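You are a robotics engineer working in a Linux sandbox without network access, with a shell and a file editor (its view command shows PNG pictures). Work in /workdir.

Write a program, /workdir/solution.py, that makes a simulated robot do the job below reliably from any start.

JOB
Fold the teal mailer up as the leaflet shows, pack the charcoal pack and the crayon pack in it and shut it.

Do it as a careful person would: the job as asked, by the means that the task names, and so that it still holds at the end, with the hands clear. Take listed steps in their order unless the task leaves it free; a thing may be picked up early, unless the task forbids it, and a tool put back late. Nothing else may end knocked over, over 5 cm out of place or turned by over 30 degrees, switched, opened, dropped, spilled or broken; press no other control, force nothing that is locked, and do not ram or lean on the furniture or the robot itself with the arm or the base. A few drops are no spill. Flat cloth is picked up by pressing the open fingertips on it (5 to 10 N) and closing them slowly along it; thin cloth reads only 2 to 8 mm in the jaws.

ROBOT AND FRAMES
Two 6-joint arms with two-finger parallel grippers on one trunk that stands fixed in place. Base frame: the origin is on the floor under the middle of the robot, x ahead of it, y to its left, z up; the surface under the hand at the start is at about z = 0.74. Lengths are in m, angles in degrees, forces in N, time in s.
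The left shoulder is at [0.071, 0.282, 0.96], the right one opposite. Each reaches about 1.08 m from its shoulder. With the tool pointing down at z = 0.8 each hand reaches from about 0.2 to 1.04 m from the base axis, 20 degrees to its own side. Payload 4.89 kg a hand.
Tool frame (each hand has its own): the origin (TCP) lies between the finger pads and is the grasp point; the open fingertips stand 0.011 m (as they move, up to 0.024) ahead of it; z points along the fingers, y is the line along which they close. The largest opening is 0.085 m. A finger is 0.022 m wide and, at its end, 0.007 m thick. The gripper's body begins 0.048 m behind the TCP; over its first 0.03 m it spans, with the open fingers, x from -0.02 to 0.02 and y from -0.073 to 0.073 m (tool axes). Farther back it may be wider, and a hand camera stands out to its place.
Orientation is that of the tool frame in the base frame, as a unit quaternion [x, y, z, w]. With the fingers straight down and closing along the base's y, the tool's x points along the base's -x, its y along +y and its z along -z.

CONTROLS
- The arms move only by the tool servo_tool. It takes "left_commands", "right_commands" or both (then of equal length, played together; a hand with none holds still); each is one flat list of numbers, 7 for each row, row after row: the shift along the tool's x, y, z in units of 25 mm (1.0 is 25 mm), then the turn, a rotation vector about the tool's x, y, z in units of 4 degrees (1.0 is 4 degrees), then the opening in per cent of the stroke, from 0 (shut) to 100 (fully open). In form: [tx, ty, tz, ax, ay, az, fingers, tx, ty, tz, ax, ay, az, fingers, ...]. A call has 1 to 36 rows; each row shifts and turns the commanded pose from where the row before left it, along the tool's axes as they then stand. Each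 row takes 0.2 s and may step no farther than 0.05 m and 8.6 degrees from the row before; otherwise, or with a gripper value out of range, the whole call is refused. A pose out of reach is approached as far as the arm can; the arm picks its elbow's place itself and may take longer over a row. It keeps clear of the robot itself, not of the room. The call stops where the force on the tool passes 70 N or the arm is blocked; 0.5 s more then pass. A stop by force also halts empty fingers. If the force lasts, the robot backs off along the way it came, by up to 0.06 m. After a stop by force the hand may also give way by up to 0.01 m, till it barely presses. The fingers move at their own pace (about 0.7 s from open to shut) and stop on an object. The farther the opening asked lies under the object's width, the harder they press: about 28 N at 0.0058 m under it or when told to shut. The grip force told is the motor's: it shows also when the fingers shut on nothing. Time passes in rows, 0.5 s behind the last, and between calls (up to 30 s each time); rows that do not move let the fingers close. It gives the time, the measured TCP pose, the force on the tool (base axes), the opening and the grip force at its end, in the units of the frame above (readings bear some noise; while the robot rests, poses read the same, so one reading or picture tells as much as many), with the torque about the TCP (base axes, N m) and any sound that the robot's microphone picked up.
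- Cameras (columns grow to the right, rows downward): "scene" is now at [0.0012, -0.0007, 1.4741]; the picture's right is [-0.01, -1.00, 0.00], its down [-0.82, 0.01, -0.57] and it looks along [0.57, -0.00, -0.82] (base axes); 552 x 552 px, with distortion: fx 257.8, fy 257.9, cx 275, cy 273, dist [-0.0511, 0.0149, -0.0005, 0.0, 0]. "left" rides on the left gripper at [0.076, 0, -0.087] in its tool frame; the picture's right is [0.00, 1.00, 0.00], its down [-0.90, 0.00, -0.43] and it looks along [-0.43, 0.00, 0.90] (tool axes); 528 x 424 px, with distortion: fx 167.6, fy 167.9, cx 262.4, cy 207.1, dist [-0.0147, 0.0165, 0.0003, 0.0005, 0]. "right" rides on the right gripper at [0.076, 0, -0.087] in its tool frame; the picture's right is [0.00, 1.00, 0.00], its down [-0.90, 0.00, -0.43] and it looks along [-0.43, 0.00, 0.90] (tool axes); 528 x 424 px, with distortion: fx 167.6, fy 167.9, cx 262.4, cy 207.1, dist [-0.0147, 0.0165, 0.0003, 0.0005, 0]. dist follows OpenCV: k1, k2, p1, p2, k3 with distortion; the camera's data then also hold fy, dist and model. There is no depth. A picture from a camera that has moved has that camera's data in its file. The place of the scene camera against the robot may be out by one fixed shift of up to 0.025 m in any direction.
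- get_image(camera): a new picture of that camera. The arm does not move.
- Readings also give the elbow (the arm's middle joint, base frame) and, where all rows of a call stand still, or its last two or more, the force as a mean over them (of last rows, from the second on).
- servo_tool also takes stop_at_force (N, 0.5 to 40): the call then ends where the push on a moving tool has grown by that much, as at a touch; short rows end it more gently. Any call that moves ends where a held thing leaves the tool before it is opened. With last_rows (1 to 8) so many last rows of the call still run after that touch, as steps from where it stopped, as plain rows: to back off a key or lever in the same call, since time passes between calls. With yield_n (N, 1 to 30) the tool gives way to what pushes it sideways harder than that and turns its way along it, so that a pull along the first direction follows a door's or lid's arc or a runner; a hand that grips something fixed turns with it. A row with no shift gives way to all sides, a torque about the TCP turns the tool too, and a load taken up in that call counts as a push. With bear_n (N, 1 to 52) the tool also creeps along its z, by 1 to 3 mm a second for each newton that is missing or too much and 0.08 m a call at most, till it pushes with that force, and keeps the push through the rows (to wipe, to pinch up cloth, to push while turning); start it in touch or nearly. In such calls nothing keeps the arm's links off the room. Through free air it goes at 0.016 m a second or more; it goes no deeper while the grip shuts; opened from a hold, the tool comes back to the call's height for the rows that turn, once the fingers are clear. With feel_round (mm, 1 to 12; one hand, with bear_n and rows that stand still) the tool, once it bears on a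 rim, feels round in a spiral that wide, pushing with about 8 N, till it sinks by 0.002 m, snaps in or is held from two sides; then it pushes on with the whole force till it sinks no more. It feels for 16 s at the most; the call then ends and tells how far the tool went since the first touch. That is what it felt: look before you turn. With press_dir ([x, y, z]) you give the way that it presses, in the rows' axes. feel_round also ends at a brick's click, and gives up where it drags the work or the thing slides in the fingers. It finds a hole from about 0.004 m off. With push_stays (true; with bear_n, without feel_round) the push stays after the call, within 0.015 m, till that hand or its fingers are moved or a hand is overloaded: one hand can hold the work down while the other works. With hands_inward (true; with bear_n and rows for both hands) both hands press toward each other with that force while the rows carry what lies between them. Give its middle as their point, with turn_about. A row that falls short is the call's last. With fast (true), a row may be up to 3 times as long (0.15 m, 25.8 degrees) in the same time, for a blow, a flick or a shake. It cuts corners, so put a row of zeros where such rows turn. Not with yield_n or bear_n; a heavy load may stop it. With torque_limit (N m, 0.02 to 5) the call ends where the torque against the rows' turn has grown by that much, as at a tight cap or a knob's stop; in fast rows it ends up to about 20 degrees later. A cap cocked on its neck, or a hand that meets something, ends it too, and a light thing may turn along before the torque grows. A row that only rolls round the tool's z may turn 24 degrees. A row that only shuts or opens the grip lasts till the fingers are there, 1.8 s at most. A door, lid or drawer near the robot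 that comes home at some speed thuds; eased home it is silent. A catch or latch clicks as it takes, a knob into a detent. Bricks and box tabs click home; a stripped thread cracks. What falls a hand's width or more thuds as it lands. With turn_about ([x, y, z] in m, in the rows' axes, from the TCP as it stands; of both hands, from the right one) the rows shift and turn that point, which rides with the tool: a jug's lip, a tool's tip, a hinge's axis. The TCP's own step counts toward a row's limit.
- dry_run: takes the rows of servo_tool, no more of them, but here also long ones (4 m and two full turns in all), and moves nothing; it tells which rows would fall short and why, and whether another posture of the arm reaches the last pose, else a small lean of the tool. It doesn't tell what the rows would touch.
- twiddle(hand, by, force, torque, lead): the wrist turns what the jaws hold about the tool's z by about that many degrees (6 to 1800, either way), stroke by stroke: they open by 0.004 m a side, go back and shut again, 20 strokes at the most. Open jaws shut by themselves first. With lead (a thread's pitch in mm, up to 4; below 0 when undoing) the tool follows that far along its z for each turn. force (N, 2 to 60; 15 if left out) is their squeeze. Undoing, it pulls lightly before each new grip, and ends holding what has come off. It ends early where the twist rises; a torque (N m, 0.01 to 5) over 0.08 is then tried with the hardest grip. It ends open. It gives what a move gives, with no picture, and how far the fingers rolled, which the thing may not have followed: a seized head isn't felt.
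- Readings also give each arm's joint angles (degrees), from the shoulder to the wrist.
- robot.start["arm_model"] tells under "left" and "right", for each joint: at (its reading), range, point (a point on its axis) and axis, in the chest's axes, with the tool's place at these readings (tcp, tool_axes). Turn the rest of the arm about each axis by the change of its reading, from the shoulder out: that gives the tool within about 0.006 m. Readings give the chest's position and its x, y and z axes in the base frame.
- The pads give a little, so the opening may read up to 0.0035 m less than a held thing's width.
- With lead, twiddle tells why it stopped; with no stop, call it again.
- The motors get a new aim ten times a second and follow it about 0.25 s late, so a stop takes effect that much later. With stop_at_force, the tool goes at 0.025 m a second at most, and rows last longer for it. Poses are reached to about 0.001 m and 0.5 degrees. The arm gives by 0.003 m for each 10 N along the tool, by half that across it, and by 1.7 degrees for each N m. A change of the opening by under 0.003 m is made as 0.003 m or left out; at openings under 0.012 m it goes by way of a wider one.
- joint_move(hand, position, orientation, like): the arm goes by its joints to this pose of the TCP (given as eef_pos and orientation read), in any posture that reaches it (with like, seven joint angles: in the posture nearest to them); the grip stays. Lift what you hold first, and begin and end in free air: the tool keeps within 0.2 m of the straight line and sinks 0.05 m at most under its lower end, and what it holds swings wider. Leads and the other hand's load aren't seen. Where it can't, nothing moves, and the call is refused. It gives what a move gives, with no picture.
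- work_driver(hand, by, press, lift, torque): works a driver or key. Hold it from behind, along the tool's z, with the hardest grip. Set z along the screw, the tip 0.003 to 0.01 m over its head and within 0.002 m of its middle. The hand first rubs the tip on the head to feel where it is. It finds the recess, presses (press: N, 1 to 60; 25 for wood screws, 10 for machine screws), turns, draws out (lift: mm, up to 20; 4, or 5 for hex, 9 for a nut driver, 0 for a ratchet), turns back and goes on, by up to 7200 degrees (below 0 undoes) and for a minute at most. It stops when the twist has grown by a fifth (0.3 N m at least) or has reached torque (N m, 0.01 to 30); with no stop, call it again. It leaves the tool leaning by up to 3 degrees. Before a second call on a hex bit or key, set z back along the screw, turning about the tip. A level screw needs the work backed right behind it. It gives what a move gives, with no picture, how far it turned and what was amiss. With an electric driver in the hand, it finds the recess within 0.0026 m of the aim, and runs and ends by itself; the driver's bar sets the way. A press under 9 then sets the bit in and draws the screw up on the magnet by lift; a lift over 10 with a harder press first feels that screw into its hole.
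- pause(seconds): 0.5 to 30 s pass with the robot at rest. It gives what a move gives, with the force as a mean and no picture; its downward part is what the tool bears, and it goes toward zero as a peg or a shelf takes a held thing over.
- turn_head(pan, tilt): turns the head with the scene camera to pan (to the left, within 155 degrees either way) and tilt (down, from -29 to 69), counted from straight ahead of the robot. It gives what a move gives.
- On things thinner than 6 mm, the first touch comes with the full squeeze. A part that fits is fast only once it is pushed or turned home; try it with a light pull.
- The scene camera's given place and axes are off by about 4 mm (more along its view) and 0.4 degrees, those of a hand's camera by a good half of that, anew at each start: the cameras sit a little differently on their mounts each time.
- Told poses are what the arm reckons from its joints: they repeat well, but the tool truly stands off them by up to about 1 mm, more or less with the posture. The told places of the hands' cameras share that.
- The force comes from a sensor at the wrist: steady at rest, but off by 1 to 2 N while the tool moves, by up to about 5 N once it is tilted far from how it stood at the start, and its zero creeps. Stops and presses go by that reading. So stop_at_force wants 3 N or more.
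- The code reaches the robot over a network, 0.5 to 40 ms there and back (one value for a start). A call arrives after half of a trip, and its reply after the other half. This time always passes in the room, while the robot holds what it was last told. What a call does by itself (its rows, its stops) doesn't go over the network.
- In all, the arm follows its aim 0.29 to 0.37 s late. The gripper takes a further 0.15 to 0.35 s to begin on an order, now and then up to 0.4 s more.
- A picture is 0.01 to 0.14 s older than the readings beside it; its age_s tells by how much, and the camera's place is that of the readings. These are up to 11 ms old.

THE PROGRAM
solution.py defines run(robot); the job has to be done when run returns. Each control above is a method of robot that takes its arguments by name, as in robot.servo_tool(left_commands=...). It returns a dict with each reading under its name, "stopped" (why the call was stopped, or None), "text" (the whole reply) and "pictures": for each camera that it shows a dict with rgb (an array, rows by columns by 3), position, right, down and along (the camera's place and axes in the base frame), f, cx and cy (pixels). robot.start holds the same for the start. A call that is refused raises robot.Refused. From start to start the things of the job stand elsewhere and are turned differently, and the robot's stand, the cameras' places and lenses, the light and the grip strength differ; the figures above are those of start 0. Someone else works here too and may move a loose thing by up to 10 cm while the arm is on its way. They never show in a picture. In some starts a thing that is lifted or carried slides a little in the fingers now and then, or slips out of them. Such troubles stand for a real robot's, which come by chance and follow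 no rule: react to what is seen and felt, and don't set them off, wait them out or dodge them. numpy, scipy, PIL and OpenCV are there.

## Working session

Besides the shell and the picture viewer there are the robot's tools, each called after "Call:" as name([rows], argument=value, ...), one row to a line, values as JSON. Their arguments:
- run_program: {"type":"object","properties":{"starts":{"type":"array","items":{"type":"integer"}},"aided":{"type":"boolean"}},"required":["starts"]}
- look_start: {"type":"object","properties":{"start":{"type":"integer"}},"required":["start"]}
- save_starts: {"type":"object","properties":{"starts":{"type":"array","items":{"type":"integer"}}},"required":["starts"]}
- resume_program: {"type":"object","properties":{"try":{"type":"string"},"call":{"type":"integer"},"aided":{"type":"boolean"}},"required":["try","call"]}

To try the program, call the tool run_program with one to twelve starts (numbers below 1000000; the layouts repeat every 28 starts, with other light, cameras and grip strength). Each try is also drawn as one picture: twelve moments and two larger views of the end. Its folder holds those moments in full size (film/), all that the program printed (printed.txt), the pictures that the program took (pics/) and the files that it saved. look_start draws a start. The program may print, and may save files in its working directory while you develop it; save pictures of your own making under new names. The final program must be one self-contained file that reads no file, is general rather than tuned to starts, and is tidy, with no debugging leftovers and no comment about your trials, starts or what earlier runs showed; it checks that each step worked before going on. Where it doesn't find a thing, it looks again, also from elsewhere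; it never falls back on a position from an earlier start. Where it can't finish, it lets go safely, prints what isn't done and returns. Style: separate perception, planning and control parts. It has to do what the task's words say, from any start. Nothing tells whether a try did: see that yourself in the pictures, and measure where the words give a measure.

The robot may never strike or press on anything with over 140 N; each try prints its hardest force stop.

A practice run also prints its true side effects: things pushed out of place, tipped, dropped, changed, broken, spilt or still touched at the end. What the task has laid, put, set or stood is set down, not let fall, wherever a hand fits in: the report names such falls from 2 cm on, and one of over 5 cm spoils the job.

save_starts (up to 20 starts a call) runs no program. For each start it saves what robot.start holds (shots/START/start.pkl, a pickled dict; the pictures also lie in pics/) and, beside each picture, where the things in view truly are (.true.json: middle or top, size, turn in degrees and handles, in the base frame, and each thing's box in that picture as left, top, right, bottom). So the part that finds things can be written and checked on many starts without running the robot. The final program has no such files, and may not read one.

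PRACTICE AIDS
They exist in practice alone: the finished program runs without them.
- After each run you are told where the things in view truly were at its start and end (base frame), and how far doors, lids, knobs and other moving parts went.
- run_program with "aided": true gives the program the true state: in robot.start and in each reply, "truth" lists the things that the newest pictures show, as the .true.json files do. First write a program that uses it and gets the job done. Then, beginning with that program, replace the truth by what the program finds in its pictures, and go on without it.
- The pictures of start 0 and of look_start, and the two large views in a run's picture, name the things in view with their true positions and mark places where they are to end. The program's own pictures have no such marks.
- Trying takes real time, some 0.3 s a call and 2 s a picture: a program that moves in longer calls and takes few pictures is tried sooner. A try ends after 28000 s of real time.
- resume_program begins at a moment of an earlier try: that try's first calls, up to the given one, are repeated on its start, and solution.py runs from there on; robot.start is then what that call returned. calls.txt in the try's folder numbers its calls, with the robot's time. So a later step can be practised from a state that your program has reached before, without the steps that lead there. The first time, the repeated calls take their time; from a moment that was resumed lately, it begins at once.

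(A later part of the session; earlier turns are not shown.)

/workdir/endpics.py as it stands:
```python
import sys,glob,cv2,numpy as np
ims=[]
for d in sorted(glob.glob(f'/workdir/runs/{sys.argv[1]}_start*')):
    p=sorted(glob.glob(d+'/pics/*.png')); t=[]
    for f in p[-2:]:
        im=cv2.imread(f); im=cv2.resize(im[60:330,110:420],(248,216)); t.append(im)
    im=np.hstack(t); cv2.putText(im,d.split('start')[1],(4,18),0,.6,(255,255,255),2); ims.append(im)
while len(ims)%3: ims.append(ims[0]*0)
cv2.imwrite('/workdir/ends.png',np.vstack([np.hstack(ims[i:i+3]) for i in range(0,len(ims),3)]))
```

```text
truly, parts that move: teal mailer left front ear turns from 90 (shut) to 0 (open) degrees: -0 at the start, -5.5 to 151.1 on the way, 89.5 at the end; teal mailer right inner wall turns from 90 (shut) to 0 (open) degrees: 0 at the start, 0 to 110.3 on the way, 86.8 at the end; teal mailer front wall turns from 90 (shut) to 0 (open) degrees: 0 at the start, -3.1 to 137.6 on the way, 89.2 at the end; teal mailer right wall top turns from 90 (shut) to 0 (open) degrees: 0 at the start, 0 to 94 on the way, 92.5 at the end; teal mailer right outer wall turns from 90 (shut) to 0 (open) degrees: -0 at the start, -0 to 90 on the way, 89.6 at the end; teal mailer right back ear turns from 90 (shut) to 0 (open) degrees: 0 at the start, -35.3 to 149.2 on the way, 89.5 at the end; teal mailer left outer wall turns from 90 (shut) to 0 (open) degrees: -0 at the start, -0.1 to 90 on the way, 89.6 at the end; teal mailer left wall top turns from 90 (shut) to 0 (open) degrees: 0 at the start, 0 to 98.7 on the way, 93.6 at the end
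The mailer is folded, packed and shut.

start 1043: the program ran to its end; ended at 574 s after 270 calls; force stops 0; side effects: none; picture: runs/075_start1043/film.png
truly, at the start (base frame, m): teal mailer middle [0.511, 0.014, 0.741], turned -82.0 degrees; charcoal pack middle [0.752, 0.243, 0.748], turned -69.0 degrees; teal mailer inside top [0.515, 0.014, 0.743], turned -82.0 degrees; crayon pack middle [0.649, -0.223, 0.748], turned -169.0 degrees; teal mailer left inner wall middle [0.483, 0.216, 0.741], turned to 0.0 degrees (shut 90.0, open 0.0); teal mailer left wall top middle [0.488, 0.182, 0.741], turned to 0.0 degrees (shut 90.0, open 0.0); teal mailer left back ear middle [0.577, 0.148, 0.741], turned to 0.0 degrees (shut 90.0, open 0.0); teal mailer left outer wall middle [0.493, 0.148, 0.741], turned to -0.0 degrees (shut 90.0, open 0.0); teal mailer left lid wing middle [0.663, 0.151, 0.741], turned to 0.0 degrees (shut 90.0, open 0.0); teal mailer left front ear middle [0.411, 0.125, 0.741], turned to -0.0 degrees (shut 90.0, open 0.0); teal mailer right inner wall middle [0.539, -0.188, 0.741], turned to 0.0 degrees (shut 90.0, open 0.0); teal mailer right wall top middle [0.535, -0.154, 0.741], turned to 0.0 degrees (shut 90.0, open 0.0); teal mailer right outer wall middle [0.53, -0.12, 0.741], turned to -0.0 degrees (shut 90.0, open 0.0); teal mailer back wall middle [0.596, 0.026, 0.741], turned to -0.0 degrees (shut 90.0, open 0.0); teal mailer right front ear middle [0.445, -0.12, 0.741], turned to -0.0 degrees (shut 90.0, open 0.0); teal mailer lid middle [0.679, 0.037, 0.741], turned to -0.0 degrees (shut 90.0, open 0.0)
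truly, at the end (base frame, m): teal mailer middle [0.555, 0.001, 0.741], turned -89.0 degrees; charcoal pack middle [0.555, -0.001, 0.751], turned -89.0 degrees; teal mailer inside top [0.559, 0.001, 0.743], turned -89.0 degrees; crayon pack middle [0.552, -0.003, 0.768], turned -89.0 degrees; teal mailer left wall top middle [0.553, 0.101, 0.804], turned to 92.8 degrees (shut 90.0, open 0.0); teal mailer right wall top middle [0.556, -0.1, 0.804], turned to 92.8 degrees (shut 90.0, open 0.0); teal mailer left outer wall middle [0.553, 0.104, 0.773], turned to 89.6 degrees (shut 90.0, open 0.0); teal mailer right back ear middle [0.586, -0.099, 0.771], turned to 89.5 degrees (shut 90.0, open 0.0); teal mailer right outer wall middle [0.556, -0.103, 0.773], turned to 89.6 degrees (shut 90.0, open 0.0); teal mailer left lid wing middle [0.554, 0.091, 0.779], turned to 93.9 degrees (shut 90.0, open 0.0); teal mailer right lid wing middle [0.557, -0.09, 0.779], turned to 94.0 degrees (shut 90.0, open 0.0); teal mailer left inner wall middle [0.553, 0.097, 0.773], turned to 86.6 degrees (shut 90.0, open 0.0); teal mailer right inner wall middle [0.556, -0.096, 0.773], turned to 86.6 degrees (shut 90.0, open 0.0); teal mailer right front ear middle [0.526, -0.1, 0.772], turned to 89.5 degrees (shut 90.0, open 0.0); teal mailer lid middle [0.555, 0.001, 0.802], turned to 91.3 degrees (shut 90.0, open 0.0); teal mailer back wall middle [0.608, 0.001, 0.773], turned to 91.2 degrees (shut 90.0, open 0.0)
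truly, parts that move: teal mailer left inner wall turns from 90 (shut) to 0 (open) degrees: 0 at the start, 0 to 110.7 on the way, 86.6 at the end; teal mailer left wall top turns from 90 (shut) to 0 (open) degrees: 0 at the start, 0 to 98.8 on the way, 92.8 at the end; teal mailer left back ear turns from 90 (shut) to 0 (open) degrees: 0 at the start, -33.5 to 146.5 on the way, 89.5 at the end; teal mailer left outer wall turns from 90 (shut) to 0 (open) degrees: -0 at the start, -0.2 to 90.3 on the way, 89.6 at the end; teal mailer left lid wing turns from 90 (shut) to 0 (open) degrees: 0 at the start, 0 to 162.6 on the way, 93.9 at the end; teal mailer left front ear turns from 90 (shut) to 0 (open) degrees: -0 at the start, -5.7 to 150.9 on the way, 89.5 at the end; teal mailer right inner wall turns from 90 (shut) to 0 (open) degrees: 0 at the start, 0 to 110.5 on the way, 86.6 at the end; teal mailer right wall top turns from 90 (shut) to 0 (open) degrees: 0 at the start, 0 to 94.5 on the way, 92.8 at the end
The mailer is folded, packed and shut.
```

```bash
cd /workdir; python3 endpics.py 075; md5sum solution.py backup_073.py; grep -il "thud" runs/07[35]_*/*.txt; for s in 073_start1024 073_start1028 075_start1032; do echo == $s; ls runs/$s/pics | tail -14 | tr '\n' ' '; echo; done
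```

```text
42abdb6e5609fd94f48fbc950720c347  solution.py
42abdb6e5609fd94f48fbc950720c347  backup_073.py
== 073_start1024
311_left.json 311_left.png 313_right.json 313_right.png 317_right.json 317_right.png 320_left.json 320_left.png 323_right.json 323_right.png 331_right.json 331_right.png 348_right.json 348_right.png 
== 073_start1028
291_right.json 291_right.png 294_right.json 294_right.png 298_right.json 298_right.png 301_left.json 301_left.png 305_right.json 305_right.png 313_right.json 313_right.png 329_right.json 329_right.png 
== 075_start1032
293_left.json 293_left.png 295_right.json 295_right.png 300_right.json 300_right.png 303_left.json 303_left.png 306_right.json 306_right.png 314_right.json 314_right.png 332_right.json 332_right.png 
```

View /workdir/ends.png

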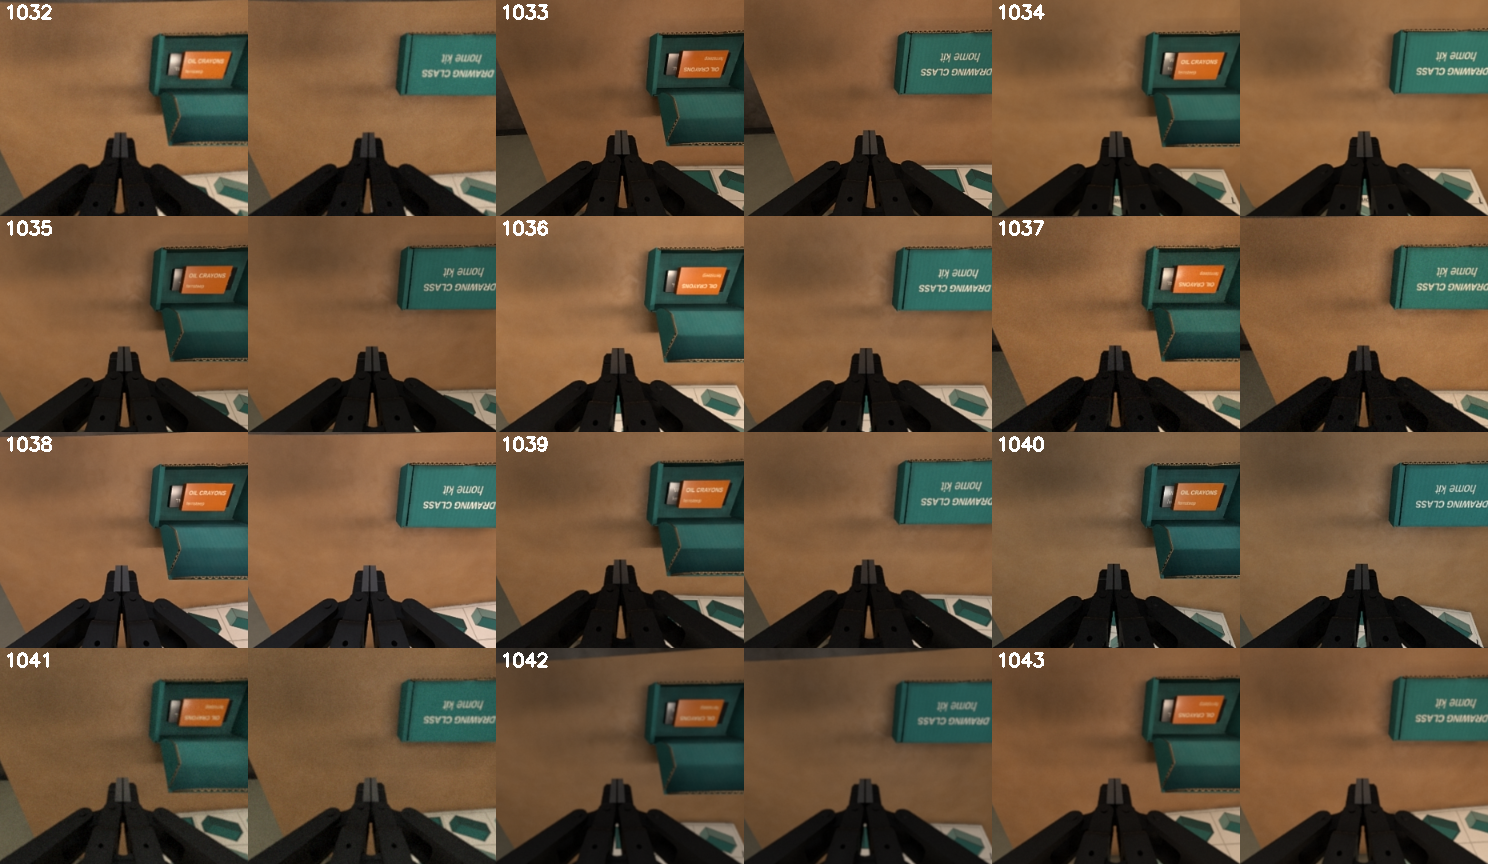

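```bash
cd /workdir; python3 - <<'E'
import glob,cv2,numpy as np,os
rows=[]
for d,(a,b) in (('073_start1024',(-13,-7)),('073_start1028',(-9,-3)),('075_start1032',(-13,-7))):
    p=sorted(glob.glob(f'runs/{d}/pics/*.png'))[a:b]; t=[]
    for f in p:
        im=cv2.resize(cv2.imread(f),(264,212)); cv2.putText(im,d[-4:]+' '+os.path.basename(f)[:-4],(4,16),0,.5,(255,255,255),1); t.append(im)
    rows.append(np.hstack(t))
cv2.imwrite('retries.png',np.vstack(rows))
E
```

```text
(no output)
```

View /workdir/retries.png

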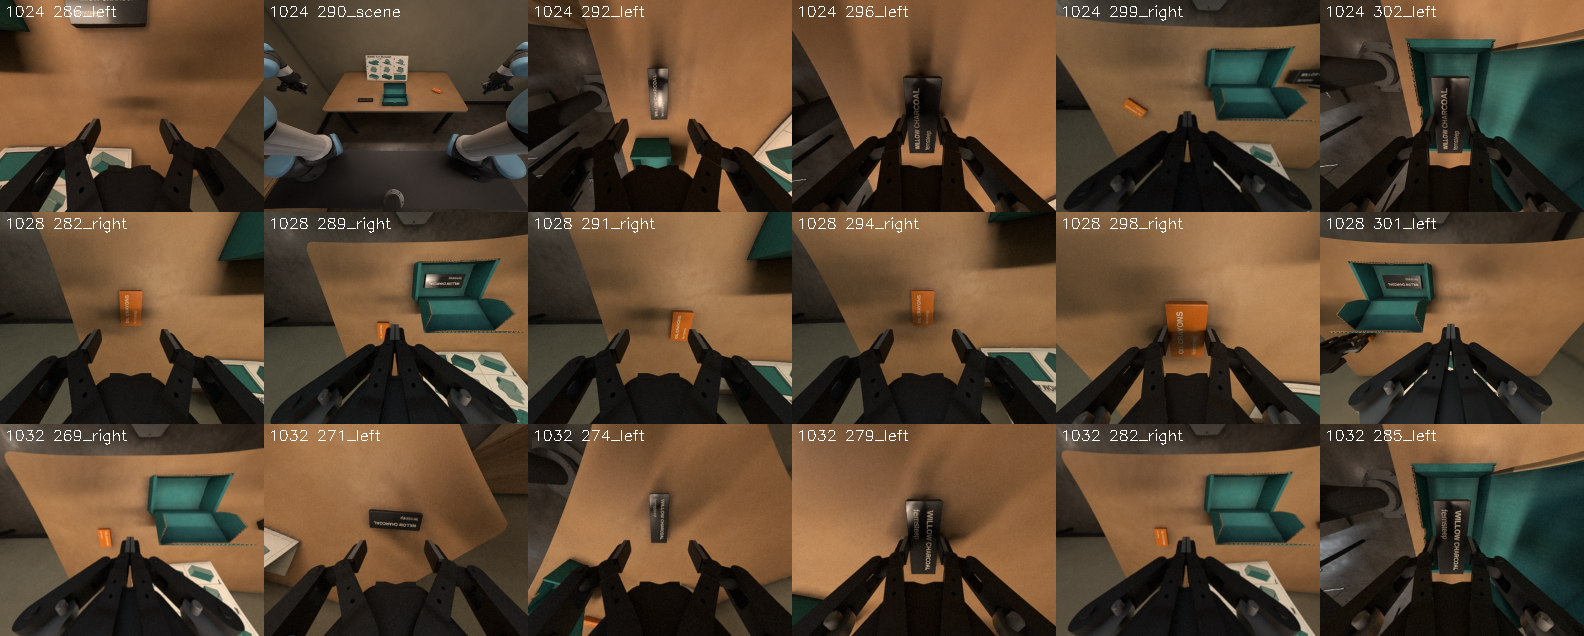

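```bash
cd /workdir; python3 - <<'E'
import glob,cv2,numpy as np,os
rows=[]
for d,(a,b) in (('073_start1024',(-19,-13)),('075_start1032',(-18,-12))):
    p=sorted(glob.glob(f'runs/{d}/pics/*.png'))[a:b]; t=[]
    for f in p:
        im=cv2.resize(cv2.imread(f),(264,212)); cv2.putText(im,d[-4:]+' '+os.path.basename(f)[:-4],(4,16),0,.5,(255,255,255),1); t.append(im)
    rows.append(np.hstack(t))
cv2.imwrite('retries2.png',np.vstack(rows))
E
md5sum solution.py
```

```text
42abdb6e5609fd94f48fbc950720c347  solution.py
```

View /workdir/retries2.png

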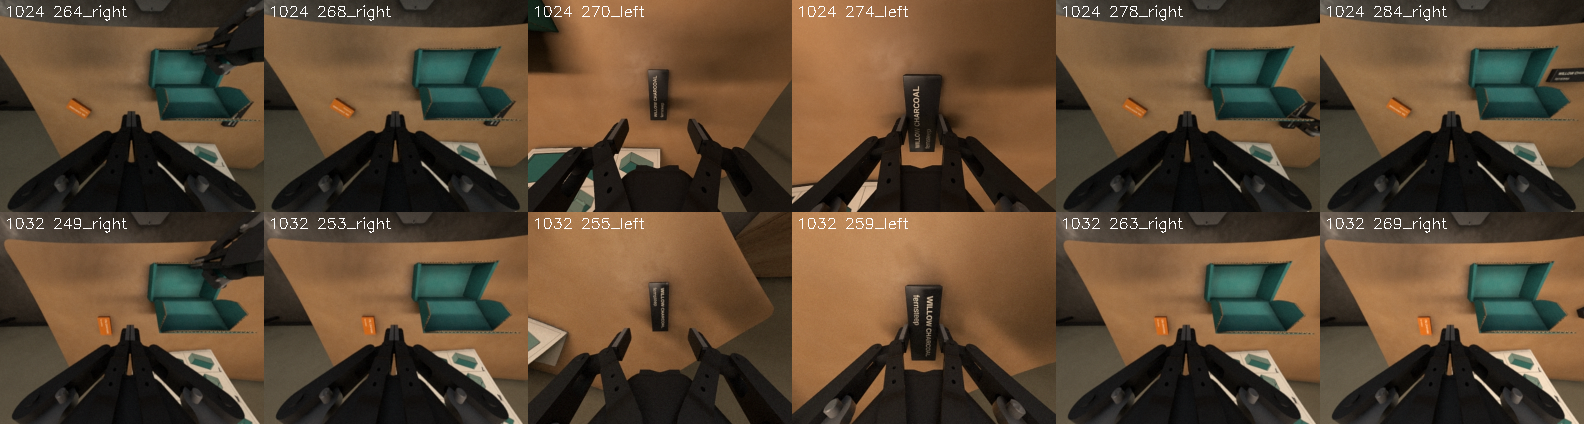

